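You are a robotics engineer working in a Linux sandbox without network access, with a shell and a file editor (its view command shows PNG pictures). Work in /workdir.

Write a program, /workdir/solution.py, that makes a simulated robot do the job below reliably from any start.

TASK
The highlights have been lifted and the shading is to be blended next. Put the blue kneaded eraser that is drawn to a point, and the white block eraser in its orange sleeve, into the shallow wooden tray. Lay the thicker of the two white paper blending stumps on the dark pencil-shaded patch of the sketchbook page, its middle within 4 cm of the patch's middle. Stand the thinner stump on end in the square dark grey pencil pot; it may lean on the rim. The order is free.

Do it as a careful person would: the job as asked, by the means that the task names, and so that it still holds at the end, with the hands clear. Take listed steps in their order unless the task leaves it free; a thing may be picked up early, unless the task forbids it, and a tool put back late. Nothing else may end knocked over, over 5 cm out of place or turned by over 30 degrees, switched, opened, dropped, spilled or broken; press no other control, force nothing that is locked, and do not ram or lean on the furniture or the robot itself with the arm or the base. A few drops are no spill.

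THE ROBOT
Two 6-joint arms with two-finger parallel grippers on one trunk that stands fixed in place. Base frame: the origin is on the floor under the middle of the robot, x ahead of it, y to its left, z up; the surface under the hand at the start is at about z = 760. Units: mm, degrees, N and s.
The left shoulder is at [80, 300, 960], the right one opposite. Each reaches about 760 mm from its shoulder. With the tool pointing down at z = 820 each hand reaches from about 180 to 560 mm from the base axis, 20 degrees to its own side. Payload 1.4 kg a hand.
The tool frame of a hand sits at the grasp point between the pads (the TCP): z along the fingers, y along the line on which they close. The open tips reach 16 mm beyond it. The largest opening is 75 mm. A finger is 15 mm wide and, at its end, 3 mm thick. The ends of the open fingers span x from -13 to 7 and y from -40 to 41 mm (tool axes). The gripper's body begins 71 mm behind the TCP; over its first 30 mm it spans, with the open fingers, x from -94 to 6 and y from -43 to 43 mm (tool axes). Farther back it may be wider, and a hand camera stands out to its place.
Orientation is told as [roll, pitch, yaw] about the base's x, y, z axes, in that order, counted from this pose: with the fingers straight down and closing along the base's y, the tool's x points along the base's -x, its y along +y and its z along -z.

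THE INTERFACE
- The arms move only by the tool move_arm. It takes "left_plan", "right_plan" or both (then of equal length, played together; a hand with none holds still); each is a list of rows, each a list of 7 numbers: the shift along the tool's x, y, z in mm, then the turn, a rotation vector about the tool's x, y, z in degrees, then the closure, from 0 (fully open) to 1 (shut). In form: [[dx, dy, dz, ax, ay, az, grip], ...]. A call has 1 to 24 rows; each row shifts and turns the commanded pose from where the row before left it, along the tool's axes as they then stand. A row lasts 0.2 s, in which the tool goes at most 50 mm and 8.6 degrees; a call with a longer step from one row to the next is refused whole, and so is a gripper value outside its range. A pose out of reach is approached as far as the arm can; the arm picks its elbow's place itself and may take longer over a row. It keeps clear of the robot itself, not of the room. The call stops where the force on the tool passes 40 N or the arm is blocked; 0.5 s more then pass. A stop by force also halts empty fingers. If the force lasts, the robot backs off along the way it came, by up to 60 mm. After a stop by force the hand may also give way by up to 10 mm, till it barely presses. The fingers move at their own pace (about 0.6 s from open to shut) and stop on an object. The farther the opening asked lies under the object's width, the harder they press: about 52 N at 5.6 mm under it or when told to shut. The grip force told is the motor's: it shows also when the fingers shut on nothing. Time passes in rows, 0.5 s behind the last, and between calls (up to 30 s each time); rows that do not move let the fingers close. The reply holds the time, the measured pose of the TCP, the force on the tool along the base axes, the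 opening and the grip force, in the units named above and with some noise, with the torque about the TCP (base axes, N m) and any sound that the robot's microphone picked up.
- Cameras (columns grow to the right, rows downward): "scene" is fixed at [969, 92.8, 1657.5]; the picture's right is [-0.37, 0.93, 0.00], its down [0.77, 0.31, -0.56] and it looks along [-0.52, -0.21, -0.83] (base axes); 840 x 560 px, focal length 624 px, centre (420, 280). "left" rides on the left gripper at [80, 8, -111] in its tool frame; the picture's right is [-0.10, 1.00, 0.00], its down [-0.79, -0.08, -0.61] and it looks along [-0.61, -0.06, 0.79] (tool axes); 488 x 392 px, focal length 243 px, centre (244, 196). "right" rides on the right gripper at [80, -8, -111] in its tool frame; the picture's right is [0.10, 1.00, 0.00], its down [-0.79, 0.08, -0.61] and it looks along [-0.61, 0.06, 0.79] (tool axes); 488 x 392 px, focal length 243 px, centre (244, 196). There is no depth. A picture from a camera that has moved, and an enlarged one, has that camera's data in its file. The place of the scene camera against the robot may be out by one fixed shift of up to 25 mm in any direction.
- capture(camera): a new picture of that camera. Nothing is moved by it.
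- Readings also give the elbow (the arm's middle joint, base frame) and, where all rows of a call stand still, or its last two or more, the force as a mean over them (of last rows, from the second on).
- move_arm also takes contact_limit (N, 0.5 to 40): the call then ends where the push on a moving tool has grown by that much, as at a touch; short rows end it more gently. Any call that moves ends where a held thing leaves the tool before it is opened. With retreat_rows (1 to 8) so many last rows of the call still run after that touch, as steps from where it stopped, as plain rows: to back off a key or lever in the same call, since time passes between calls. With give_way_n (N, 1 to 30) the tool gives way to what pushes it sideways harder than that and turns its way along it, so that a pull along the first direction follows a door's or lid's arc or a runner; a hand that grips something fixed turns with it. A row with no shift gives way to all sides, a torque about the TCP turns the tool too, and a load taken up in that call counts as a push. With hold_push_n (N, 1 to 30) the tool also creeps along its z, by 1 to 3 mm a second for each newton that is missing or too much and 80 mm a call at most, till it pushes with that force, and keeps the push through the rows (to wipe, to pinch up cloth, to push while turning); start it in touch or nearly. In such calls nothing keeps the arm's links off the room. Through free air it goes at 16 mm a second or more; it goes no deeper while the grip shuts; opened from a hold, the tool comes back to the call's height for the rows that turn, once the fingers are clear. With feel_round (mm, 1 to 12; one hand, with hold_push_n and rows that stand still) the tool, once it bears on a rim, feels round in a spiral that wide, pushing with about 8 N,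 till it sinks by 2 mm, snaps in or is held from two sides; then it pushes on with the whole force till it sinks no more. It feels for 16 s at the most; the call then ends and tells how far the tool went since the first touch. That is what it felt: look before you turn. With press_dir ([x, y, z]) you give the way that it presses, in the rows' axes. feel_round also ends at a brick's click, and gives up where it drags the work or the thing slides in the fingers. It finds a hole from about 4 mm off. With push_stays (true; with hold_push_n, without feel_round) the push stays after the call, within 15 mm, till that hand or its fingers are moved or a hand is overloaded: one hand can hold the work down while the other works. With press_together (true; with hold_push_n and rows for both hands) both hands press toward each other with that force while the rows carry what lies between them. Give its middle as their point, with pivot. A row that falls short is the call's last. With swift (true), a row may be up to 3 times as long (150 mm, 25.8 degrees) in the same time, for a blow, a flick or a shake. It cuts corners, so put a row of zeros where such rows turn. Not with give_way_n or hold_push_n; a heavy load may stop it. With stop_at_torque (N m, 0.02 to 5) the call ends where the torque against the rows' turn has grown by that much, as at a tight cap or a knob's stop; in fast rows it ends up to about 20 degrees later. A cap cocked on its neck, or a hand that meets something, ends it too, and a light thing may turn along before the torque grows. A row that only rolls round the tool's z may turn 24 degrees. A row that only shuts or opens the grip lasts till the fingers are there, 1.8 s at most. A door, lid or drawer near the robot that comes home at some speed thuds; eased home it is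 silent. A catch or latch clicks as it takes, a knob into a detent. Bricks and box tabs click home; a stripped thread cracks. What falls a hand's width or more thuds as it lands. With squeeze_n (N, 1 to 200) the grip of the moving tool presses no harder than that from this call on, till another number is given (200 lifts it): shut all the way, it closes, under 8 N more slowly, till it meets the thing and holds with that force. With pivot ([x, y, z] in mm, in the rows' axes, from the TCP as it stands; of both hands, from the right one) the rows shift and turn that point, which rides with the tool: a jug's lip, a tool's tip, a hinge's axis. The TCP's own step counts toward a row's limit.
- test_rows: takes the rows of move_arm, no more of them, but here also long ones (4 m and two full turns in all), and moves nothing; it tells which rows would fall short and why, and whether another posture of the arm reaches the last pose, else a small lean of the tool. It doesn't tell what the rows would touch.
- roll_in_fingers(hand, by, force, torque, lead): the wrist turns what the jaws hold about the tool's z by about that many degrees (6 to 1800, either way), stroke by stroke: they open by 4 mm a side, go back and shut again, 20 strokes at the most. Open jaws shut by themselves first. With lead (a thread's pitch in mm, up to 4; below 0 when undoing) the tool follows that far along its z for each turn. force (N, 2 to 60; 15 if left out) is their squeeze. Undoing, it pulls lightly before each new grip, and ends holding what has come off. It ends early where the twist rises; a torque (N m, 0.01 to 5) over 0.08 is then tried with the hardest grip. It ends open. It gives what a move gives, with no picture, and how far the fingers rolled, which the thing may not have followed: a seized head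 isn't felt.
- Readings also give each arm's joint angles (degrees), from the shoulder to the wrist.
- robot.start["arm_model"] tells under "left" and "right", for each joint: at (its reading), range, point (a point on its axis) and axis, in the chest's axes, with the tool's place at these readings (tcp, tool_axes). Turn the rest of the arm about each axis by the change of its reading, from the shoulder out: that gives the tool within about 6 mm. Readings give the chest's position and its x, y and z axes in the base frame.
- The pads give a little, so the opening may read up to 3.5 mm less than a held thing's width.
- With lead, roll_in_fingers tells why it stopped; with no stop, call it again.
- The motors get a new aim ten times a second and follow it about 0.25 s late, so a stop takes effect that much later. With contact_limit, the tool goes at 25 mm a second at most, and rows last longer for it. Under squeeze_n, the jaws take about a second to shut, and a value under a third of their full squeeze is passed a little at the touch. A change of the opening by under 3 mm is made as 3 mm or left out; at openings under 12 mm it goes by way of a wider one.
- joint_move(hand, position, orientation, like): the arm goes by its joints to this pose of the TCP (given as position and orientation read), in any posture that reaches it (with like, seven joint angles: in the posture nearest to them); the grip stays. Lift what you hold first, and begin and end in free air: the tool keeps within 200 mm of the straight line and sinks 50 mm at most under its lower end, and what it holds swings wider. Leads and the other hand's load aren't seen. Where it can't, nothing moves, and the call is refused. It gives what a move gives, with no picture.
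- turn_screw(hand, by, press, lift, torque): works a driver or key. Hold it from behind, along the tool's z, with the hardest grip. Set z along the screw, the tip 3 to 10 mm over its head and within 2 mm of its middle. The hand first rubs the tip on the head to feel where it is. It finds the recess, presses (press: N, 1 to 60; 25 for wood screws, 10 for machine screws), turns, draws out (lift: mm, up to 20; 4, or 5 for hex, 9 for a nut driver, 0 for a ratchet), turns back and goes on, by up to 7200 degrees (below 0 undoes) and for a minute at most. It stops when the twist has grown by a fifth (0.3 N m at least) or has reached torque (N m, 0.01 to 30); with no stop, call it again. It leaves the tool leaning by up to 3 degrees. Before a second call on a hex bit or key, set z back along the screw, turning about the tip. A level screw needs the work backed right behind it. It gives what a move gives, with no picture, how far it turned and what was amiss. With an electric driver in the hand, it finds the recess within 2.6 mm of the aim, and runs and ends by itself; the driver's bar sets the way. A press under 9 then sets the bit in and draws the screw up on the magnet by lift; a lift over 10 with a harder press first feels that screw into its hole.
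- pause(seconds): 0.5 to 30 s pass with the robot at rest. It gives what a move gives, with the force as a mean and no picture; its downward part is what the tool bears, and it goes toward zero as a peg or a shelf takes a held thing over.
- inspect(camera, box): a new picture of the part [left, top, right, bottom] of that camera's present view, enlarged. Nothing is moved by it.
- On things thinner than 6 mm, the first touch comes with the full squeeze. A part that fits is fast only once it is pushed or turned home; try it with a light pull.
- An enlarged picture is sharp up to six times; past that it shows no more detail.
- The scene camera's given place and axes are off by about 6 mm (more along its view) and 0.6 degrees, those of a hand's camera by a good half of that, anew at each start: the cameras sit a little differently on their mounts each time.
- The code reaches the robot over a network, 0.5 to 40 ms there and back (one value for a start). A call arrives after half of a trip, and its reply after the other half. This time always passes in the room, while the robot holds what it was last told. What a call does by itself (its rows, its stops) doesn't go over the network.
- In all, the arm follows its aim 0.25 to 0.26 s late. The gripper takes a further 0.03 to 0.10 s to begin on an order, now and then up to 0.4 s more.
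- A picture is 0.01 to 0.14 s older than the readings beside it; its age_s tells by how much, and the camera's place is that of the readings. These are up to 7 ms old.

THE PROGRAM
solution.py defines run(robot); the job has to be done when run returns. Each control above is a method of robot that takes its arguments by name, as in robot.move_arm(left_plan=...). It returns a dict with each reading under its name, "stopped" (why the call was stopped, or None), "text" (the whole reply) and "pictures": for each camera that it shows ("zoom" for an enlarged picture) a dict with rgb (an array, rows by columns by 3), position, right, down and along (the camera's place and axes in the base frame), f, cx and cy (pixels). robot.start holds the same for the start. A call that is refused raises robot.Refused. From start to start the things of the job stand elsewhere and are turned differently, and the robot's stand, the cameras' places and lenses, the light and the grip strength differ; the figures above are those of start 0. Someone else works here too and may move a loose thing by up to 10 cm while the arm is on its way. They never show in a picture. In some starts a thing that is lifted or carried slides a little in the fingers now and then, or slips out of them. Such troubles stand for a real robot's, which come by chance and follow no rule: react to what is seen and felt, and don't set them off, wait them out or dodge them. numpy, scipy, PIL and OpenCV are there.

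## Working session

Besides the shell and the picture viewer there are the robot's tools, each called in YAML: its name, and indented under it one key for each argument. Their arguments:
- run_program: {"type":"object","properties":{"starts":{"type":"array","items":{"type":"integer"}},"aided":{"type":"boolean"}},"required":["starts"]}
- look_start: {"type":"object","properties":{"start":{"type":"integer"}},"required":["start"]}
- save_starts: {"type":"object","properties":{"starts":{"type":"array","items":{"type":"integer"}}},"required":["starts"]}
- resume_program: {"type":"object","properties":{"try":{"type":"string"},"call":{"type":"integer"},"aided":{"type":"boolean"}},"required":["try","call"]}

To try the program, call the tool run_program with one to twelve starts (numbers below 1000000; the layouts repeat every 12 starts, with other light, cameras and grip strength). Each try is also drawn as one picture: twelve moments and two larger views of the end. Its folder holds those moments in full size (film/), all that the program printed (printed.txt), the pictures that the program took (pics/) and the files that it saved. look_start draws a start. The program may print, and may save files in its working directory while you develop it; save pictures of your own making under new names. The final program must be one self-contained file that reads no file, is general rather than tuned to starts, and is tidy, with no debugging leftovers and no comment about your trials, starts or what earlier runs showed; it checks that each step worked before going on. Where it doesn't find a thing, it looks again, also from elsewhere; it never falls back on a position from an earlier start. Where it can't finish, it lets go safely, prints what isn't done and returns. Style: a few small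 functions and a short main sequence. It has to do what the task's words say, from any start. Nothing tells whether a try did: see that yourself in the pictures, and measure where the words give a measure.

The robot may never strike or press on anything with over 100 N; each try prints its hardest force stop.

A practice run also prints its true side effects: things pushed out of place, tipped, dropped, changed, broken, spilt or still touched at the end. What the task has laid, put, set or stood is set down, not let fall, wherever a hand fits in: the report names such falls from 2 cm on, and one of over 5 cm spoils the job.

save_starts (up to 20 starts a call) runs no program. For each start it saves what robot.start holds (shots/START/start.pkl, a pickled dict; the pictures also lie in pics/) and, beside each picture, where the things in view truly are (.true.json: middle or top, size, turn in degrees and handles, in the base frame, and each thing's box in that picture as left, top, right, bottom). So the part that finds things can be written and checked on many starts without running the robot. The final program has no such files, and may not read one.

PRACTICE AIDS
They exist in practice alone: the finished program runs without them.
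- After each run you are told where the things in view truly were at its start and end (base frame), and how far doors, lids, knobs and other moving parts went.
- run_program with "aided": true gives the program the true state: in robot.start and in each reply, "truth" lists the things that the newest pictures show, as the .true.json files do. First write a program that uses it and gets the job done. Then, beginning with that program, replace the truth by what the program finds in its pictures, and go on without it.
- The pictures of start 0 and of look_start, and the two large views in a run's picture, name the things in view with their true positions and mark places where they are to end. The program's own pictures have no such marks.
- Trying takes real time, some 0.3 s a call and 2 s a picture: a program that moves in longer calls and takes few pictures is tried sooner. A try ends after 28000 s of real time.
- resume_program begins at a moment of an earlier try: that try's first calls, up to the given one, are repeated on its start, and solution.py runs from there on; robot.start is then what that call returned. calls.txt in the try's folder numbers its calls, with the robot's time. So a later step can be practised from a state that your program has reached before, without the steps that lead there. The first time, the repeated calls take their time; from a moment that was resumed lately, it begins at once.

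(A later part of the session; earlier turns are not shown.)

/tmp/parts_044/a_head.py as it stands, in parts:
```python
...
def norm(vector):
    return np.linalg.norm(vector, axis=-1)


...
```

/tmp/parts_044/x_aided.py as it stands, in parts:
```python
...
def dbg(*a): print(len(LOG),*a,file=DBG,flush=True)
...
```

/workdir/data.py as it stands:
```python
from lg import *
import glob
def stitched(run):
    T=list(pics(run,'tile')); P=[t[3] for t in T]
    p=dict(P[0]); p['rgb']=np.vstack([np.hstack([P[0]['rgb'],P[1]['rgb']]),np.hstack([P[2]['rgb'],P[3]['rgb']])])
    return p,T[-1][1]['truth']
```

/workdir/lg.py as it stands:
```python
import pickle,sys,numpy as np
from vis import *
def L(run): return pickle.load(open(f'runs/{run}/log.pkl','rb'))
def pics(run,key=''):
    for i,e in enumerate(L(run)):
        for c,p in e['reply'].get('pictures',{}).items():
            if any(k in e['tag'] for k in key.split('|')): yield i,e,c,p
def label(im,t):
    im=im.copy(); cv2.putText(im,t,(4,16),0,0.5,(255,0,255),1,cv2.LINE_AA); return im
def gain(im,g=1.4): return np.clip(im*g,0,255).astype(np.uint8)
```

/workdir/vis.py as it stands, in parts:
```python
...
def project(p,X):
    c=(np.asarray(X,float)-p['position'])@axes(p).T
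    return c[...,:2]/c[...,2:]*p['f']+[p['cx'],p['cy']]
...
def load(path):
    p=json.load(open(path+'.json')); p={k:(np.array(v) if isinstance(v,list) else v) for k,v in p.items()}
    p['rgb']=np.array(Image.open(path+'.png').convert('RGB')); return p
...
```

run_program:
  starts: [3009,3021,3033,3045,3011,3014,3004,3005,3006,3007,3008,3012]
  aided: true

```text
start 3009: the program ran to its end; ended at 101 s after 78 calls; force stops 0; side effects: none; picture: runs/045_start3009/film.png
truly, at the start (base frame, mm): pointed kneaded eraser middle [536.0, -127.0, 772.0]; wooden tool tray middle [333.0, 16.0, 769.0], turned -13.0 degrees; white block eraser middle [415.0, 188.0, 766.0], turned 78.0 degrees; thick blending stump middle [417.0, -211.0, 771.0], turned 94.0 degrees; sketchbook middle [426.0, -249.0, 763.0], turned 93.0 degrees; thin blending stump middle [495.0, 172.0, 764.0], turned 120.0 degrees; pencil pot middle [688.0, 51.0, 809.0], turned -178.0 degrees; thin paper sheet middle [433.0, -306.0, 765.0], its own corners [[649.0, -444.0, 764.0], [649.0, -167.0, 765.0], [211.0, -167.0, 765.0], [239.0, -444.0, 765.0]], 100% lying open; phone volume key middle [500.0, -222.0, 771.0], slid to -0.0 (shut 0.0, open 1.0); mobile phone middle [542.0, -259.0, 771.0], turned 93.0 degrees; plain wooden pencil middle [674.0, -439.0, 763.0], turned 85.0 degrees; round kneaded eraser middle [729.0, -396.0, 769.0]; clear wrapper middle [733.0, -402.0, 761.0], its own corners [[752.0, -386.0, 760.0], [714.0, -377.0, 760.0], [715.0, -419.0, 761.0], [756.0, -423.0, 762.0]], 100% lying open; headphones power key middle [761.0, -202.0, 831.0], slid to -0.0 (shut 0.0, open 1.0); keyed ear cup middle [771.0, -222.0, 800.0], turned to 0.0 degrees (shut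 0.0, open 95.0); yellow pencil middle [630.0, -598.0, 764.0], turned -108.0 degrees
truly, at the end (base frame, mm): pointed kneaded eraser middle [536.0, -127.0, 772.0]; wooden tool tray middle [333.0, 16.0, 769.0], turned -13.0 degrees; white block eraser middle [415.0, 188.0, 766.0], turned 78.0 degrees; thick blending stump middle [417.0, -211.0, 771.0], turned 94.0 degrees; sketchbook middle [426.0, -249.0, 763.0], turned 93.0 degrees; thin blending stump middle [714.0, 25.0, 826.0], turned 141.0 degrees; pencil pot middle [689.0, 50.0, 809.0], turned -179.0 degrees; thin paper sheet middle [433.0, -306.0, 765.0], its own corners [[649.0, -444.0, 764.0], [649.0, -167.0, 765.0], [211.0, -167.0, 765.0], [239.0, -444.0, 765.0]], 100% lying open
truly, parts that move: phone volume key slides from 0 (shut) to 1 (open) mm: -0 at the start, -0 to -0 on the way, -0 at the end; headphones power key slides from 0 (shut) to 1 (open) mm: -0 at the start, -0 to -0 on the way, -0 at the end; keyed ear cup turns from 0 (shut) to 95 (open) degrees: 0 at the start, 0 to 0 on the way, 0 at the end; plain ear cup turns from 0 (shut) to 95 (open) degrees: 0 at the start, 0 to 0 on the way, 0 at the end; phone power key slides from 0 (shut) to 1 (open) mm: -0 at the start, -0 to -0 on the way, -0 at the end
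Not done: the kneaded eraser is not at the tray.
Not done: the block eraser is not at the tray.
Not done: the thick stump is not at the patch.
The thin stump is at the pot.

start 3021: the program ran to its end; ended at 179 s after 124 calls; force stops 0; side effects: none; picture: runs/045_start3021/film.png
truly, at the start (base frame, mm): pointed kneaded eraser middle [536.0, -127.0, 772.0]; wooden tool tray middle [333.0, 16.0, 769.0], turned -13.0 degrees; white block eraser middle [415.0, 188.0, 766.0], turned 78.0 degrees; thick blending stump middle [417.0, -211.0, 771.0], turned 94.0 degrees; sketchbook middle [426.0, -249.0, 763.0], turned 93.0 degrees; thin blending stump middle [495.0, 172.0, 764.0], turned 120.0 degrees; pencil pot middle [688.0, 51.0, 809.0], turned -178.0 degrees; thin paper sheet middle [433.0, -306.0, 765.0], its own corners [[649.0, -444.0, 764.0], [649.0, -167.0, 765.0], [211.0, -167.0, 765.0], [239.0, -444.0, 765.0]], 100% lying open; mobile phone middle [542.0, -259.0, 771.0], turned 93.0 degrees; plain wooden pencil middle [674.0, -439.0, 763.0], turned 85.0 degrees; white eraser chip middle [702.0, -166.0, 762.0], turned -180.0 degrees; round kneaded eraser middle [729.0, -396.0, 769.0]; clear wrapper middle [733.0, -402.0, 761.0], its own corners [[752.0, -386.0, 760.0], [714.0, -377.0, 760.0], [715.0, -419.0, 761.0], [756.0, -423.0, 762.0]], 100% lying open; keyed ear cup middle [771.0, -222.0, 800.0], turned to 0.0 degrees (shut 0.0, open 95.0); yellow pencil middle [630.0, -598.0, 764.0], turned -108.0 degrees; dark green pencil middle [651.0, -585.0, 764.0], turned -102.0 degrees
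truly, at the end (base frame, mm): pointed kneaded eraser middle [536.0, -127.0, 772.0]; wooden tool tray middle [333.0, 16.0, 769.0], turned -13.0 degrees; white block eraser middle [415.0, 188.0, 766.0], turned 78.0 degrees; thick blending stump middle [417.0, -211.0, 771.0], turned 94.0 degrees; sketchbook middle [426.0, -249.0, 763.0], turned 93.0 degrees; thin blending stump middle [715.0, 26.0, 827.0], turned 137.0 degrees; pencil pot middle [688.0, 51.0, 809.0], turned -178.0 degrees; thin paper sheet middle [433.0, -306.0, 765.0], its own corners [[649.0, -444.0, 764.0], [649.0, -167.0, 765.0], [211.0, -167.0, 765.0], [239.0, -444.0, 765.0]], 100% lying open
truly, parts that move: keyed ear cup turns from 0 (shut) to 95 (open) degrees: 0 at the start, 0 to 0 on the way, 0 at the end; plain ear cup turns from 0 (shut) to 95 (open) degrees: 0 at the start, 0 to 0 on the way, 0 at the end; headphones power key slides from 0 (shut) to 1 (open) mm: -0 at the start, -0 to -0 on the way, -0 at the end; phone power key slides from 0 (shut) to 1 (open) mm: -0 at the start, -0 to -0 on the way, -0 at the end; phone volume key slides from 0 (shut) to 1 (open) mm: -0 at the start, -0 to -0 on the way, -0 at the end
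Not done: the kneaded eraser is not at the tray.
Not done: the block eraser is not at the tray.
Not done: the thick stump is not at the patch.
The thin stump is at the pot.

start 3033: the program ran to its end; ended at 97 s after 75 calls; force stops 0; side effects: none; picture: runs/045_start3033/film.png
truly, at the start (base frame, mm): pointed kneaded eraser middle [536.0, -127.0, 772.0]; wooden tool tray middle [333.0, 16.0, 769.0], turned -13.0 degrees; white block eraser middle [415.0, 188.0, 766.0], turned 78.0 degrees; thick blending stump middle [417.0, -211.0, 771.0], turned 94.0 degrees; sketchbook middle [426.0, -249.0, 763.0], turned 93.0 degrees; thin blending stump middle [495.0, 172.0, 764.0], turned 120.0 degrees; pencil pot middle [688.0, 51.0, 809.0], turned -178.0 degrees; thin paper sheet middle [433.0, -306.0, 765.0], its own corners [[649.0, -444.0, 764.0], [649.0, -167.0, 765.0], [211.0, -167.0, 765.0], [239.0, -444.0, 765.0]], 100% lying open; mobile phone middle [542.0, -259.0, 771.0], turned 93.0 degrees; plain wooden pencil middle [674.0, -439.0, 763.0], turned 85.0 degrees; round kneaded eraser middle [729.0, -396.0, 769.0]; clear wrapper middle [733.0, -402.0, 761.0], its own corners [[752.0, -386.0, 760.0], [714.0, -377.0, 760.0], [715.0, -419.0, 761.0], [756.0, -423.0, 762.0]], 100% lying open; keyed ear cup middle [771.0, -222.0, 800.0], turned to 0.0 degrees (shut 0.0, open 95.0); yellow pencil middle [630.0, -598.0, 764.0], turned -108.0 degrees; dark green pencil middle [651.0, -585.0, 764.0], turned -102.0 degrees; plain ear cup middle [749.0, -130.0, 801.0], turned to 0.0 degrees (shut 0.0, open 95.0)
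truly, at the end (base frame, mm): pointed kneaded eraser middle [536.0, -127.0, 772.0]; wooden tool tray middle [333.0, 16.0, 769.0], turned -13.0 degrees; white block eraser middle [415.0, 188.0, 766.0], turned 78.0 degrees; thick blending stump middle [417.0, -211.0, 771.0], turned 94.0 degrees; sketchbook middle [426.0, -249.0, 763.0], turned 93.0 degrees; thin blending stump middle [715.0, 26.0, 826.0], turned 140.0 degrees; pencil pot middle [690.0, 50.0, 809.0], turned -177.0 degrees; thin paper sheet middle [433.0, -306.0, 765.0], its own corners [[649.0, -444.0, 764.0], [649.0, -167.0, 765.0], [211.0, -167.0, 765.0], [239.0, -444.0, 765.0]], 100% lying open
truly, parts that move: keyed ear cup turns from 0 (shut) to 95 (open) degrees: 0 at the start, 0 to 0 on the way, 0 at the end; plain ear cup turns from 0 (shut) to 95 (open) degrees: 0 at the start, 0 to 0 on the way, 0 at the end; phone volume key slides from 0 (shut) to 1 (open) mm: -0 at the start, -0 to -0 on the way, -0 at the end; headphones power key slides from 0 (shut) to 1 (open) mm: -0 at the start, -0 to -0 on the way, -0 at the end; phone power key slides from 0 (shut) to 1 (open) mm: -0 at the start, -0 to -0 on the way, -0 at the end
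Not done: the kneaded eraser is not at the tray.
Not done: the block eraser is not at the tray.
Not done: the thick stump is not at the patch.
The thin stump is at the pot.

start 3045: the program ran to its end; ended at 102 s after 79 calls; force stops 0; side effects: none; picture: runs/045_start3045/film.png
truly, at the start (base frame, mm): pointed kneaded eraser middle [536.0, -127.0, 772.0]; wooden tool tray middle [333.0, 16.0, 769.0], turned -13.0 degrees; white block eraser middle [415.0, 188.0, 766.0], turned 78.0 degrees; thick blending stump middle [417.0, -211.0, 771.0], turned 94.0 degrees; sketchbook middle [426.0, -249.0, 763.0], turned 93.0 degrees; thin blending stump middle [495.0, 172.0, 764.0], turned 120.0 degrees; pencil pot middle [688.0, 51.0, 809.0], turned -178.0 degrees; thin paper sheet middle [433.0, -306.0, 765.0], its own corners [[649.0, -444.0, 764.0], [649.0, -167.0, 765.0], [211.0, -167.0, 765.0], [239.0, -444.0, 765.0]], 100% lying open; mobile phone middle [542.0, -259.0, 771.0], turned 93.0 degrees; plain wooden pencil middle [674.0, -439.0, 763.0], turned 85.0 degrees; round kneaded eraser middle [729.0, -396.0, 769.0]; clear wrapper middle [733.0, -402.0, 761.0], its own corners [[752.0, -386.0, 760.0], [714.0, -377.0, 760.0], [715.0, -419.0, 761.0], [756.0, -423.0, 762.0]], 100% lying open; keyed ear cup middle [771.0, -222.0, 800.0], turned to 0.0 degrees (shut 0.0, open 95.0); yellow pencil middle [630.0, -598.0, 764.0], turned -108.0 degrees; dark green pencil middle [651.0, -585.0, 764.0], turned -102.0 degrees; plain ear cup middle [749.0, -130.0, 801.0], turned to 0.0 degrees (shut 0.0, open 95.0)
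truly, at the end (base frame, mm): pointed kneaded eraser middle [536.0, -127.0, 772.0]; wooden tool tray middle [333.0, 16.0, 769.0], turned -13.0 degrees; white block eraser middle [415.0, 188.0, 766.0], turned 78.0 degrees; thick blending stump middle [417.0, -211.0, 771.0], turned 94.0 degrees; sketchbook middle [426.0, -249.0, 763.0], turned 93.0 degrees; thin blending stump middle [717.0, 29.0, 825.0], turned 140.0 degrees; pencil pot middle [692.0, 49.0, 809.0], turned -174.0 degrees; thin paper sheet middle [433.0, -306.0, 765.0], its own corners [[649.0, -444.0, 764.0], [649.0, -167.0, 765.0], [211.0, -167.0, 765.0], [239.0, -444.0, 765.0]], 100% lying open
truly, parts that move: keyed ear cup turns from 0 (shut) to 95 (open) degrees: 0 at the start, 0 to 0 on the way, 0 at the end; plain ear cup turns from 0 (shut) to 95 (open) degrees: 0 at the start, 0 to 0 on the way, 0 at the end; phone volume key slides from 0 (shut) to 1 (open) mm: -0 at the start, -0 to -0 on the way, -0 at the end; headphones power key slides from 0 (shut) to 1 (open) mm: -0 at the start, -0 to -0 on the way, -0 at the end; phone power key slides from 0 (shut) to 1 (open) mm: -0 at the start, -0 to -0 on the way, -0 at the end
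Not done: the kneaded eraser is not at the tray.
Not done: the block eraser is not at the tray.
Not done: the thick stump is not at the patch.
The thin stump is at the pot.

start 3011: the program ran to its end; ended at 99 s after 79 calls; force stops 0; side effects: none; picture: runs/045_start3011/film.png
truly, at the start (base frame, mm): pointed kneaded eraser middle [334.0, -95.0, 772.0]; wooden tool tray middle [352.0, 100.0, 769.0], turned 168.0 degrees; white block eraser middle [322.0, 255.0, 766.0], turned -96.0 degrees; thick blending stump middle [410.0, -220.0, 771.0], turned -180.0 degrees; sketchbook middle [449.0, -214.0, 763.0], turned 179.0 degrees; thin blending stump middle [418.0, 259.0, 764.0], turned -67.0 degrees; pencil pot middle [705.0, 109.0, 809.0], turned -42.0 degrees; thin paper sheet middle [505.0, -210.0, 765.0], its own corners [[659.0, -4.0, 764.0], [382.0, 15.0, 765.0], [351.0, -422.0, 765.0], [630.0, -414.0, 765.0]], 100% lying open; phone volume key middle [427.0, -138.0, 771.0], slid to -0.0 (shut 0.0, open 1.0); phone power key middle [427.0, -110.0, 771.0], slid to -0.0 (shut 0.0, open 1.0); mobile phone middle [466.0, -99.0, 771.0], turned 179.0 degrees; plain wooden pencil middle [674.0, -339.0, 763.0], turned 85.0 degrees; yellow pencil middle [630.0, -498.0, 764.0], turned -108.0 degrees; dark green pencil middle [651.0, -485.0, 764.0], turned -102.0 degrees; sketchbook cover middle [432.0, -644.0, 763.0], turned to 0.0 degrees (shut 180.0, open 0.0); white eraser chip middle [702.0, -66.0, 762.0], turned -180.0 degrees
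truly, at the end (base frame, mm): pointed kneaded eraser middle [334.0, -95.0, 772.0]; wooden tool tray middle [352.0, 100.0, 769.0], turned 168.0 degrees; white block eraser middle [322.0, 255.0, 766.0], turned -96.0 degrees; thick blending stump middle [410.0, -220.0, 771.0], turned -180.0 degrees; sketchbook middle [449.0, -214.0, 763.0], turned 179.0 degrees; thin blending stump middle [740.0, 111.0, 826.0], turned 5.0 degrees; pencil pot middle [705.0, 109.0, 809.0], turned -42.0 degrees; sketchbook cover middle [432.0, -644.0, 763.0], turned to 0.0 degrees (shut 180.0, open 0.0)
truly, parts that move: phone volume key slides from 0 (shut) to 1 (open) mm: -0 at the start, -0 to -0 on the way, -0 at the end; phone power key slides from 0 (shut) to 1 (open) mm: -0 at the start, -0 to -0 on the way, -0 at the end; sketchbook cover turns from 180 (shut) to 0 (open) degrees: 0 at the start, 0 to 0 on the way, 0 at the end; plain ear cup turns from 0 (shut) to 95 (open) degrees: 0 at the start, 0 to 0 on the way, 0 at the end; keyed ear cup turns from 0 (shut) to 95 (open) degrees: 0 at the start, 0 to 0 on the way, 0 at the end
Not done: the kneaded eraser is not at the tray.
Not done: the block eraser is not at the tray.
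Not done: the thick stump is not at the patch.
The thin stump is at the pot.

start 3014: the program ran to its end; ended at 101 s after 80 calls; force stops 0; side effects: none; picture: runs/045_start3014/film.png
truly, at the start (base frame, mm): pointed kneaded eraser middle [334.0, -195.0, 772.0]; wooden tool tray middle [361.0, 20.0, 769.0], turned 177.0 degrees; white block eraser middle [393.0, 166.0, 766.0], turned -122.0 degrees; thick blending stump middle [410.0, -320.0, 771.0], turned -180.0 degrees; sketchbook middle [449.0, -314.0, 763.0], turned 179.0 degrees; thin blending stump middle [525.0, 109.0, 764.0], turned 10.0 degrees; pencil pot middle [557.0, 22.0, 809.0], turned -121.0 degrees; phone volume key middle [427.0, -238.0, 771.0], slid to -0.0 (shut 0.0, open 1.0); phone power key middle [427.0, -210.0, 771.0], slid to -0.0 (shut 0.0, open 1.0); thin paper sheet middle [505.0, -310.0, 765.0], its own corners [[659.0, -104.0, 764.0], [382.0, -85.0, 765.0], [351.0, -522.0, 765.0], [630.0, -514.0, 765.0]], 100% lying open; mobile phone middle [466.0, -199.0, 771.0], turned 179.0 degrees; keyed ear cup middle [771.0, -222.0, 800.0], turned to 0.0 degrees (shut 0.0, open 95.0); yellow pencil middle [630.0, -598.0, 764.0], turned -108.0 degrees; dark green pencil middle [651.0, -585.0, 764.0], turned -102.0 degrees; plain ear cup middle [749.0, -130.0, 801.0], turned to 0.0 degrees (shut 0.0, open 95.0); folding headphones middle [762.0, -168.0, 784.0], turned -180.0 degrees
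truly, at the end (base frame, mm): pointed kneaded eraser middle [334.0, -195.0, 772.0]; wooden tool tray middle [361.0, 20.0, 769.0], turned 177.0 degrees; white block eraser middle [393.0, 166.0, 766.0], turned -122.0 degrees; thick blending stump middle [410.0, -320.0, 771.0], turned -180.0 degrees; sketchbook middle [449.0, -314.0, 763.0], turned 179.0 degrees; thin blending stump middle [527.0, 11.0, 827.0], turned 53.0 degrees; pencil pot middle [557.0, 22.0, 809.0], turned -120.0 degrees; sketchbook cover middle [432.0, -744.0, 763.0], turned to 0.0 degrees (shut 180.0, open 0.0)
truly, parts that move: phone volume key slides from 0 (shut) to 1 (open) mm: -0 at the start, -0 to -0 on the way, -0 at the end; phone power key slides from 0 (shut) to 1 (open) mm: -0 at the start, -0 to -0 on the way, -0 at the end; keyed ear cup turns from 0 (shut) to 95 (open) degrees: 0 at the start, 0 to 0 on the way, 0 at the end; plain ear cup turns from 0 (shut) to 95 (open) degrees: 0 at the start, 0 to 0 on the way, 0 at the end; sketchbook cover turns from 180 (shut) to 0 (open) degrees: 0 at the start, 0 to 0 on the way, 0 at the end
Not done: the kneaded eraser is not at the tray.
Not done: the block eraser is not at the tray.
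Not done: the thick stump is not at the patch.
The thin stump is at the pot.

start 3004: the program ran to its end; ended at 98 s after 79 calls; force stops 0; side effects: none; picture: runs/045_start3004/film.png
truly, at the start (base frame, mm): pointed kneaded eraser middle [613.0, 102.0, 773.0]; wooden tool tray middle [462.0, -117.0, 769.0], turned 82.0 degrees; white block eraser middle [330.0, -84.0, 766.0], turned -16.0 degrees; thick blending stump middle [685.0, -25.0, 771.0], turned 178.0 degrees; sketchbook middle [724.0, -20.0, 763.0], turned 177.0 degrees; thin blending stump middle [223.0, -17.0, 764.0], turned 106.0 degrees; pencil pot middle [439.0, 175.0, 809.0], turned -91.0 degrees; plain ear cup middle [580.0, 299.0, 801.0], turned to 0.0 degrees (shut 0.0, open 95.0); folding headphones middle [618.0, 312.0, 784.0], turned -90.0 degrees; white eraser chip middle [616.0, 252.0, 762.0], turned -90.0 degrees; headphones power key middle [652.0, 311.0, 831.0], slid to -0.0 (shut 0.0, open 1.0); keyed ear cup middle [672.0, 321.0, 800.0], turned to 0.0 degrees (shut 0.0, open 95.0); sketchbook cover middle [693.0, -450.0, 755.0], turned to -2.0 degrees (shut 180.0, open 0.0); mobile phone middle [745.0, 94.0, 771.0], turned 177.0 degrees; eraser case lid middle [697.0, 580.0, 787.0], turned to -0.0 degrees (shut 0.0, open 120.0); eraser case middle [700.0, 580.0, 773.0], turned -90.0 degrees
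truly, at the end (base frame, mm): pointed kneaded eraser middle [613.0, 102.0, 773.0]; wooden tool tray middle [462.0, -117.0, 769.0], turned 82.0 degrees; white block eraser middle [330.0, -84.0, 766.0], turned -16.0 degrees; thick blending stump middle [685.0, -25.0, 771.0], turned 178.0 degrees; sketchbook middle [724.0, -20.0, 763.0], turned 177.0 degrees; thin blending stump middle [464.0, 151.0, 826.0], turned 129.0 degrees; pencil pot middle [439.0, 175.0, 809.0], turned -91.0 degrees
truly, parts that move: plain ear cup turns from 0 (shut) to 95 (open) degrees: 0 at the start, 0 to 0 on the way, 0 at the end; headphones power key slides from 0 (shut) to 1 (open) mm: -0 at the start, -0 to -0 on the way, -0 at the end; keyed ear cup turns from 0 (shut) to 95 (open) degrees: 0 at the start, 0 to 0 on the way, 0 at the end; sketchbook cover turns from 180 (shut) to 0 (open) degrees: -2 at the start, -2 to -2 on the way, -2 at the end; eraser case lid turns from 0 (shut) to 120 (open) degrees: -0 at the start, -0 to -0 on the way, -0 at the end
Not done: the kneaded eraser is not at the tray.
Not done: the block eraser is not at the tray.
Not done: the thick stump is not at the patch.
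The thin stump is at the pot.

start 3005: the program ran to its end; ended at 96 s after 77 calls; force stops 0; side effects: none; picture: runs/045_start3005/film.png
truly, at the start (base frame, mm): pointed kneaded eraser middle [384.0, -145.0, 772.0]; wooden tool tray middle [420.0, 30.0, 769.0], turned -180.0 degrees; white block eraser middle [427.0, 144.0, 766.0], turned -76.0 degrees; thick blending stump middle [460.0, -270.0, 771.0], turned 180.0 degrees; sketchbook middle [499.0, -264.0, 763.0], turned 179.0 degrees; thin blending stump middle [519.0, 163.0, 764.0], turned 57.0 degrees; pencil pot middle [625.0, 118.0, 809.0], turned 105.0 degrees; thin paper sheet middle [555.0, -260.0, 765.0], its own corners [[709.0, -54.0, 764.0], [432.0, -35.0, 765.0], [401.0, -472.0, 765.0], [680.0, -464.0, 765.0]], 100% lying open; mobile phone middle [516.0, -149.0, 771.0], turned 179.0 degrees; plain wooden pencil middle [724.0, -389.0, 763.0], turned 85.0 degrees; yellow pencil middle [680.0, -548.0, 764.0], turned -108.0 degrees; dark green pencil middle [701.0, -535.0, 764.0], turned -102.0 degrees; round kneaded eraser middle [779.0, -346.0, 769.0]; clear wrapper middle [783.0, -352.0, 761.0], its own corners [[802.0, -336.0, 760.0], [764.0, -327.0, 760.0], [765.0, -369.0, 761.0], [806.0, -373.0, 762.0]], 100% lying open; sketchbook cover middle [482.0, -694.0, 763.0], turned to 0.0 degrees (shut 180.0, open 0.0); keyed ear cup middle [821.0, -172.0, 800.0], turned to 0.0 degrees (shut 0.0, open 95.0)
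truly, at the end (base frame, mm): pointed kneaded eraser middle [384.0, -145.0, 772.0]; wooden tool tray middle [420.0, 30.0, 769.0], turned -180.0 degrees; white block eraser middle [427.0, 144.0, 766.0], turned -76.0 degrees; thick blending stump middle [460.0, -270.0, 771.0], turned 180.0 degrees; sketchbook middle [499.0, -264.0, 763.0], turned 179.0 degrees; thin blending stump middle [658.0, 100.0, 827.0], turned -33.0 degrees; pencil pot middle [626.0, 118.0, 809.0], turned 105.0 degrees; sketchbook cover middle [482.0, -694.0, 763.0], turned to 0.0 degrees (shut 180.0, open 0.0)
truly, parts that move: sketchbook cover turns from 180 (shut) to 0 (open) degrees: 0 at the start, 0 to 0 on the way, 0 at the end; keyed ear cup turns from 0 (shut) to 95 (open) degrees: 0 at the start, 0 to 0 on the way, 0 at the end; plain ear cup turns from 0 (shut) to 95 (open) degrees: 0 at the start, 0 to 0 on the way, 0 at the end; headphones power key slides from 0 (shut) to 1 (open) mm: -0 at the start, -0 to -0 on the way, -0 at the end
Not done: the kneaded eraser is not at the tray.
Not done: the block eraser is not at the tray.
Not done: the thick stump is not at the patch.
The thin stump is at the pot.

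start 3006: the program ran to its end; ended at 98 s after 82 calls; force stops 0; side effects: none; picture: runs/045_start3006/film.png
truly, at the start (base frame, mm): pointed kneaded eraser middle [384.0, -145.0, 772.0]; wooden tool tray middle [404.0, 52.0, 769.0], turned 176.0 degrees; white block eraser middle [443.0, 251.0, 766.0], turned -96.0 degrees; thick blending stump middle [460.0, -270.0, 771.0], turned -180.0 degrees; sketchbook middle [499.0, -264.0, 763.0], turned 179.0 degrees; thin blending stump middle [530.0, 212.0, 764.0], turned -88.0 degrees; pencil pot middle [594.0, 79.0, 809.0], turned 168.0 degrees; phone volume key middle [477.0, -188.0, 771.0], slid to -0.0 (shut 0.0, open 1.0); thin paper sheet middle [555.0, -260.0, 765.0], its own corners [[709.0, -54.0, 764.0], [432.0, -35.0, 765.0], [401.0, -472.0, 765.0], [680.0, -464.0, 765.0]], 100% lying open; mobile phone middle [516.0, -149.0, 771.0], turned 179.0 degrees; plain wooden pencil middle [724.0, -389.0, 763.0], turned 85.0 degrees; yellow pencil middle [680.0, -548.0, 764.0], turned -108.0 degrees; dark green pencil middle [701.0, -535.0, 764.0], turned -102.0 degrees; sketchbook cover middle [482.0, -694.0, 763.0], turned to 0.0 degrees (shut 180.0, open 0.0)
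truly, at the end (base frame, mm): pointed kneaded eraser middle [384.0, -145.0, 772.0]; wooden tool tray middle [404.0, 52.0, 769.0], turned 176.0 degrees; white block eraser middle [443.0, 251.0, 766.0], turned -96.0 degrees; thick blending stump middle [460.0, -270.0, 771.0], turned -180.0 degrees; sketchbook middle [499.0, -264.0, 763.0], turned 179.0 degrees; thin blending stump middle [626.0, 99.0, 827.0], turned -142.0 degrees; pencil pot middle [594.0, 79.0, 809.0], turned 168.0 degrees; sketchbook cover middle [482.0, -694.0, 763.0], turned to 0.0 degrees (shut 180.0, open 0.0)
truly, parts that move: phone volume key slides from 0 (shut) to 1 (open) mm: -0 at the start, -0 to -0 on the way, -0 at the end; sketchbook cover turns from 180 (shut) to 0 (open) degrees: 0 at the start, 0 to 0 on the way, 0 at the end; plain ear cup turns from 0 (shut) to 95 (open) degrees: 0 at the start, 0 to 0 on the way, 0 at the end; keyed ear cup turns from 0 (shut) to 95 (open) degrees: 0 at the start, 0 to 0 on the way, 0 at the end
Not done: the kneaded eraser is not at the tray.
Not done: the block eraser is not at the tray.
Not done: the thick stump is not at the patch.
The thin stump is at the pot.

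start 3007: the program ran to its end; ended at 188 s after 128 calls; force stops 0; side effects: none; picture: runs/045_start3007/film.png
truly, at the start (base frame, mm): pointed kneaded eraser middle [384.0, -195.0, 772.0]; wooden tool tray middle [365.0, 71.0, 769.0], turned 13.0 degrees; white block eraser middle [483.0, 194.0, 766.0], turned -166.0 degrees; thick blending stump middle [460.0, -320.0, 771.0], turned -180.0 degrees; sketchbook middle [499.0, -314.0, 763.0], turned 179.0 degrees; thin blending stump middle [599.0, 174.0, 764.0], turned 132.0 degrees; pencil pot middle [626.0, 11.0, 809.0], turned -176.0 degrees; phone volume key middle [477.0, -238.0, 771.0], slid to -0.0 (shut 0.0, open 1.0); mobile phone middle [516.0, -199.0, 771.0], turned 179.0 degrees; thin paper sheet middle [555.0, -310.0, 765.0], its own corners [[709.0, -104.0, 764.0], [432.0, -85.0, 765.0], [401.0, -522.0, 765.0], [680.0, -514.0, 765.0]], 100% lying open; plain wooden pencil middle [724.0, -439.0, 763.0], turned 85.0 degrees; round kneaded eraser middle [779.0, -396.0, 769.0]; clear wrapper middle [783.0, -402.0, 761.0], its own corners [[802.0, -386.0, 760.0], [764.0, -377.0, 760.0], [765.0, -419.0, 761.0], [806.0, -423.0, 762.0]], 100% lying open; yellow pencil middle [680.0, -598.0, 764.0], turned -108.0 degrees; dark green pencil middle [701.0, -585.0, 764.0], turned -102.0 degrees; keyed ear cup middle [821.0, -222.0, 800.0], turned to 0.0 degrees (shut 0.0, open 95.0)
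truly, at the end (base frame, mm): pointed kneaded eraser middle [384.0, -195.0, 772.0]; wooden tool tray middle [365.0, 71.0, 769.0], turned 13.0 degrees; white block eraser middle [483.0, 194.0, 766.0], turned -166.0 degrees; thick blending stump middle [460.0, -320.0, 771.0], turned -180.0 degrees; sketchbook middle [499.0, -314.0, 763.0], turned 179.0 degrees; thin blending stump middle [649.0, 38.0, 826.0], turned -134.0 degrees; pencil pot middle [626.0, 11.0, 809.0], turned -176.0 degrees; sketchbook cover middle [482.0, -744.0, 763.0], turned to 0.0 degrees (shut 180.0, open 0.0)
truly, parts that move: phone volume key slides from 0 (shut) to 1 (open) mm: -0 at the start, -0 to -0 on the way, -0 at the end; keyed ear cup turns from 0 (shut) to 95 (open) degrees: 0 at the start, 0 to 0 on the way, 0 at the end; sketchbook cover turns from 180 (shut) to 0 (open) degrees: 0 at the start, 0 to 0 on the way, 0 at the end; plain ear cup turns from 0 (shut) to 95 (open) degrees: 0 at the start, 0 to 0 on the way, 0 at the end; phone power key slides from 0 (shut) to 1 (open) mm: -0 at the start, -0 to -0 on the way, -0 at the end; headphones power key slides from 0 (shut) to 1 (open) mm: -0 at the start, -0 to -0 on the way, -0 at the end
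Not done: the kneaded eraser is not at the tray.
Not done: the block eraser is not at the tray.
Not done: the thick stump is not at the patch.
The thin stump is at the pot.

start 3008: the program ran to its end; ended at 174 s after 123 calls; force stops 0; side effects: none; picture: runs/045_start3008/film.png
truly, at the start (base frame, mm): pointed kneaded eraser middle [384.0, -145.0, 772.0]; wooden tool tray middle [355.0, 65.0, 769.0], turned 11.0 degrees; white block eraser middle [382.0, 234.0, 766.0], turned -79.0 degrees; thick blending stump middle [460.0, -270.0, 771.0], turned -180.0 degrees; sketchbook middle [499.0, -264.0, 763.0], turned 179.0 degrees; thin blending stump middle [572.0, 232.0, 764.0], turned -163.0 degrees; pencil pot middle [724.0, 71.0, 809.0], turned -84.0 degrees; phone volume key middle [477.0, -188.0, 771.0], slid to -0.0 (shut 0.0, open 1.0); thin paper sheet middle [555.0, -260.0, 765.0], its own corners [[709.0, -54.0, 764.0], [432.0, -35.0, 765.0], [401.0, -472.0, 765.0], [680.0, -464.0, 765.0]], 100% lying open; mobile phone middle [516.0, -149.0, 771.0], turned 179.0 degrees; plain wooden pencil middle [724.0, -389.0, 763.0], turned 85.0 degrees; yellow pencil middle [680.0, -548.0, 764.0], turned -108.0 degrees; dark green pencil middle [701.0, -535.0, 764.0], turned -102.0 degrees; round kneaded eraser middle [779.0, -346.0, 769.0]; clear wrapper middle [783.0, -352.0, 761.0], its own corners [[802.0, -336.0, 760.0], [764.0, -327.0, 760.0], [765.0, -369.0, 761.0], [806.0, -373.0, 762.0]], 100% lying open; sketchbook cover middle [482.0, -694.0, 763.0], turned to 0.0 degrees (shut 180.0, open 0.0)
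truly, at the end (base frame, mm): pointed kneaded eraser middle [384.0, -145.0, 772.0]; wooden tool tray middle [355.0, 65.0, 769.0], turned 11.0 degrees; white block eraser middle [382.0, 234.0, 766.0], turned -79.0 degrees; thick blending stump middle [460.0, -270.0, 771.0], turned -180.0 degrees; sketchbook middle [499.0, -264.0, 763.0], turned 179.0 degrees; thin blending stump middle [697.0, 94.0, 826.0], turned 145.0 degrees; pencil pot middle [724.0, 71.0, 809.0], turned -84.0 degrees; sketchbook cover middle [482.0, -694.0, 763.0], turned to 0.0 degrees (shut 180.0, open 0.0)
truly, parts that move: phone volume key slides from 0 (shut) to 1 (open) mm: -0 at the start, -0 to -0 on the way, -0 at the end; sketchbook cover turns from 180 (shut) to 0 (open) degrees: 0 at the start, 0 to 0 on the way, 0 at the end; plain ear cup turns from 0 (shut) to 95 (open) degrees: 0 at the start, 0 to 0 on the way, 0 at the end; keyed ear cup turns from 0 (shut) to 95 (open) degrees: 0 at the start, 0 to 0 on the way, 0 at the end; headphones power key slides from 0 (shut) to 1 (open) mm: -0 at the start, -0 to -0 on the way, -0 at the end
Not done: the kneaded eraser is not at the tray.
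Not done: the block eraser is not at the tray.
Not done: the thick stump is not at the patch.
The thin stump is at the pot.

start 3012: the program ran to its end; ended at 172 s after 126 calls; force stops 0; side effects: none; picture: runs/045_start3012/film.png
truly, at the start (base frame, mm): pointed kneaded eraser middle [384.0, -195.0, 772.0]; wooden tool tray middle [338.0, 7.0, 769.0], turned -3.0 degrees; white block eraser middle [468.0, 132.0, 766.0], turned -78.0 degrees; thick blending stump middle [460.0, -320.0, 771.0], turned -180.0 degrees; sketchbook middle [499.0, -314.0, 763.0], turned 179.0 degrees; thin blending stump middle [638.0, 151.0, 764.0], turned -36.0 degrees; pencil pot middle [717.0, 5.0, 809.0], turned 10.0 degrees; phone volume key middle [477.0, -238.0, 771.0], slid to -0.0 (shut 0.0, open 1.0); mobile phone middle [516.0, -199.0, 771.0], turned 179.0 degrees; thin paper sheet middle [555.0, -310.0, 765.0], its own corners [[709.0, -104.0, 764.0], [432.0, -85.0, 765.0], [401.0, -522.0, 765.0], [680.0, -514.0, 765.0]], 100% lying open; plain wooden pencil middle [724.0, -439.0, 763.0], turned 85.0 degrees; white eraser chip middle [752.0, -166.0, 762.0], turned -180.0 degrees; round kneaded eraser middle [779.0, -396.0, 769.0]; clear wrapper middle [783.0, -402.0, 761.0], its own corners [[802.0, -386.0, 760.0], [764.0, -377.0, 760.0], [765.0, -419.0, 761.0], [806.0, -423.0, 762.0]], 100% lying open; yellow pencil middle [680.0, -598.0, 764.0], turned -108.0 degrees; dark green pencil middle [701.0, -585.0, 764.0], turned -102.0 degrees
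truly, at the end (base frame, mm): pointed kneaded eraser middle [384.0, -195.0, 772.0]; wooden tool tray middle [338.0, 7.0, 769.0], turned -3.0 degrees; white block eraser middle [468.0, 132.0, 766.0], turned -78.0 degrees; thick blending stump middle [460.0, -320.0, 771.0], turned -180.0 degrees; sketchbook middle [499.0, -314.0, 763.0], turned 179.0 degrees; thin blending stump middle [698.0, -23.0, 826.0], turned -128.0 degrees; pencil pot middle [717.0, 5.0, 809.0], turned 10.0 degrees; sketchbook cover middle [482.0, -744.0, 763.0], turned to 0.0 degrees (shut 180.0, open 0.0)
truly, parts that move: phone volume key slides from 0 (shut) to 1 (open) mm: -0 at the start, -0 to -0 on the way, -0 at the end; sketchbook cover turns from 180 (shut) to 0 (open) degrees: 0 at the start, 0 to 0 on the way, 0 at the end; plain ear cup turns from 0 (shut) to 95 (open) degrees: 0 at the start, 0 to 0 on the way, 0 at the end; keyed ear cup turns from 0 (shut) to 95 (open) degrees: 0 at the start, 0 to 0 on the way, 0 at the end; headphones power key slides from 0 (shut) to 1 (open) mm: -0 at the start, -0 to -0 on the way, -0 at the end
Not done: the kneaded eraser is not at the tray.
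Not done: the block eraser is not at the tray.
Not done: the thick stump is not at the patch.
The thin stump is at the pot.
```

```bash
cd /workdir; python t_onward.py 045; grep -h -E "SETBACK|STOP" runs/045_*/dbg.txt; grep -E "plan|gap [0-9]" runs/045_start3021/dbg.txt
```

```text
3004 l  [ 1. -2.  4.] 6.8 corner 314 | foot1 [-4. -2.] foot2 [16.  3.] rim2 [39.  5.] lean [14.  1.] | read move [22.  5.] true [20.  5.]
3005 l  [ 2. -0.  8.] 6.7 corner 330 | foot1 [-0. -3.] foot2 [20.  2.] rim2 [43.  2.] lean [14.  0.] | read move [23.  3.] true [20.  5.]
3006 l  [1. 1. 1.] 6.7 corner 33 | foot1 [ 2. -2.] foot2 [21. -2.] rim2 [38. -2.] lean [10. -0.] | read move [17. -1.] true [19.  1.]
3007 r  [2. 0. 6.] 6.1 corner 49 | foot1 [-4.  3.] foot2 [18.  1.] rim2 [40.  0.] lean [13. -0.] | read move [25. -0.] true [22. -2.]
3008 l  [2. 0. 6.] 6.5 corner 141 | foot1 [ 2. -1.] foot2 [18. -2.] rim2 [33. -1.] lean [9. 0.] | read move [16. -0.] true [16. -1.]
3009 l  [ 1. -2.  9.] 6.6 corner 317 | foot1 [  2. -10.] foot2 [18. -3.] rim2 [45. -2.] lean [16.  1.] | read move [19.  9.] true [17.  7.]
3011 l  [ 2. -0.  9.] 6.7 corner 3 | foot1 [-7.  4.] foot2 [14. -1.] rim2 [41. -4.] lean [16. -2.] | read move [23. -4.] true [21. -5.]
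3012 r  [2. 1. 8.] 6.8 corner 235 | foot1 [-2. -3.] foot2 [14. -1.] rim2 [24. -2.] lean [ 6. -0.] | read move [17.  6.] true [15.  2.]
3014 l  [-0. -1.  2.] 6.4 corner 194 | foot1 [ 4. -4.] foot2 [22. -7.] rim2 [38.  7.] lean [9. 8.] | read move [19.  1.] true [18. -2.]
3021 l  [ 1. -1. 19.] 6.7 corner 317 | foot1 [ 5. -6.] foot2 [21.  0.] rim2 [45.  0.] lean [14. -0.] | read move [16.  8.] true [16.  7.]
3033 l  [ 1.  0. 16.] 6.5 corner 317 | foot1 [ 4. -7.] foot2 [19. -0.] rim2 [47.  1.] lean [17.  1.] | read move [15.  6.] true [14.  7.]
3045 l  [ 1. -1. 17.] 6.7 corner 317 | foot1 [-4. -4.] foot2 [14.  2.] rim2 [45.  7.] lean [18.  3.] | read move [18. 10.] true [18.  6.]
6 plan thin stump left -48 0 0 0 
9 plan thin stump left 0 0 10 0 RELAY
32  gap 6.7
53 plan thin stump left -48 0 0 0 
76  gap 6.7
```

```bash
cd /workdir; cat > /tmp/v.py <<'EOF'
import sys; sys.path.insert(0,'.')
from data import *
ims=[]
for d in sorted(glob.glob('runs/04[45]_*')):
    LL=pickle.load(open(d+'/log.pkl','rb')); txt=open(d+'/dbg.txt').read().splitlines()
    i=[int(l.split()[0]) for l in txt if '  foot' in l][0]
    R=[LL[j]['reply']['pictures']['zoom'] for j in range(i-3,i+1)]
    p=dict(R[0],rgb=np.vstack([np.hstack([R[0]['rgb'],R[1]['rgb']]),np.hstack([R[2]['rgb'],R[3]['rgb']])]))
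    c=np.array(LL[i]['truth']['thin stump']['centre'])+[0,0,45]
    r=int(55*p['f']/np.linalg.norm(c-p['position']))
    u=np.clip(project(p,c).astype(int),r,np.array(p['rgb'].shape[1::-1])-r)
    ims.append(label(gain(cv2.resize(p['rgb'][u[1]-r:u[1]+r,u[0]-r:u[0]+r],(240,240)),1.5),d[5:8]+d[-4:]))
cv2.imwrite('v/a.png',np.vstack([np.hstack(ims[k:k+6]) for k in range(0,24,6)])[...,::-1])
EOF
python /tmp/v.py
```

```text
(no output)
```

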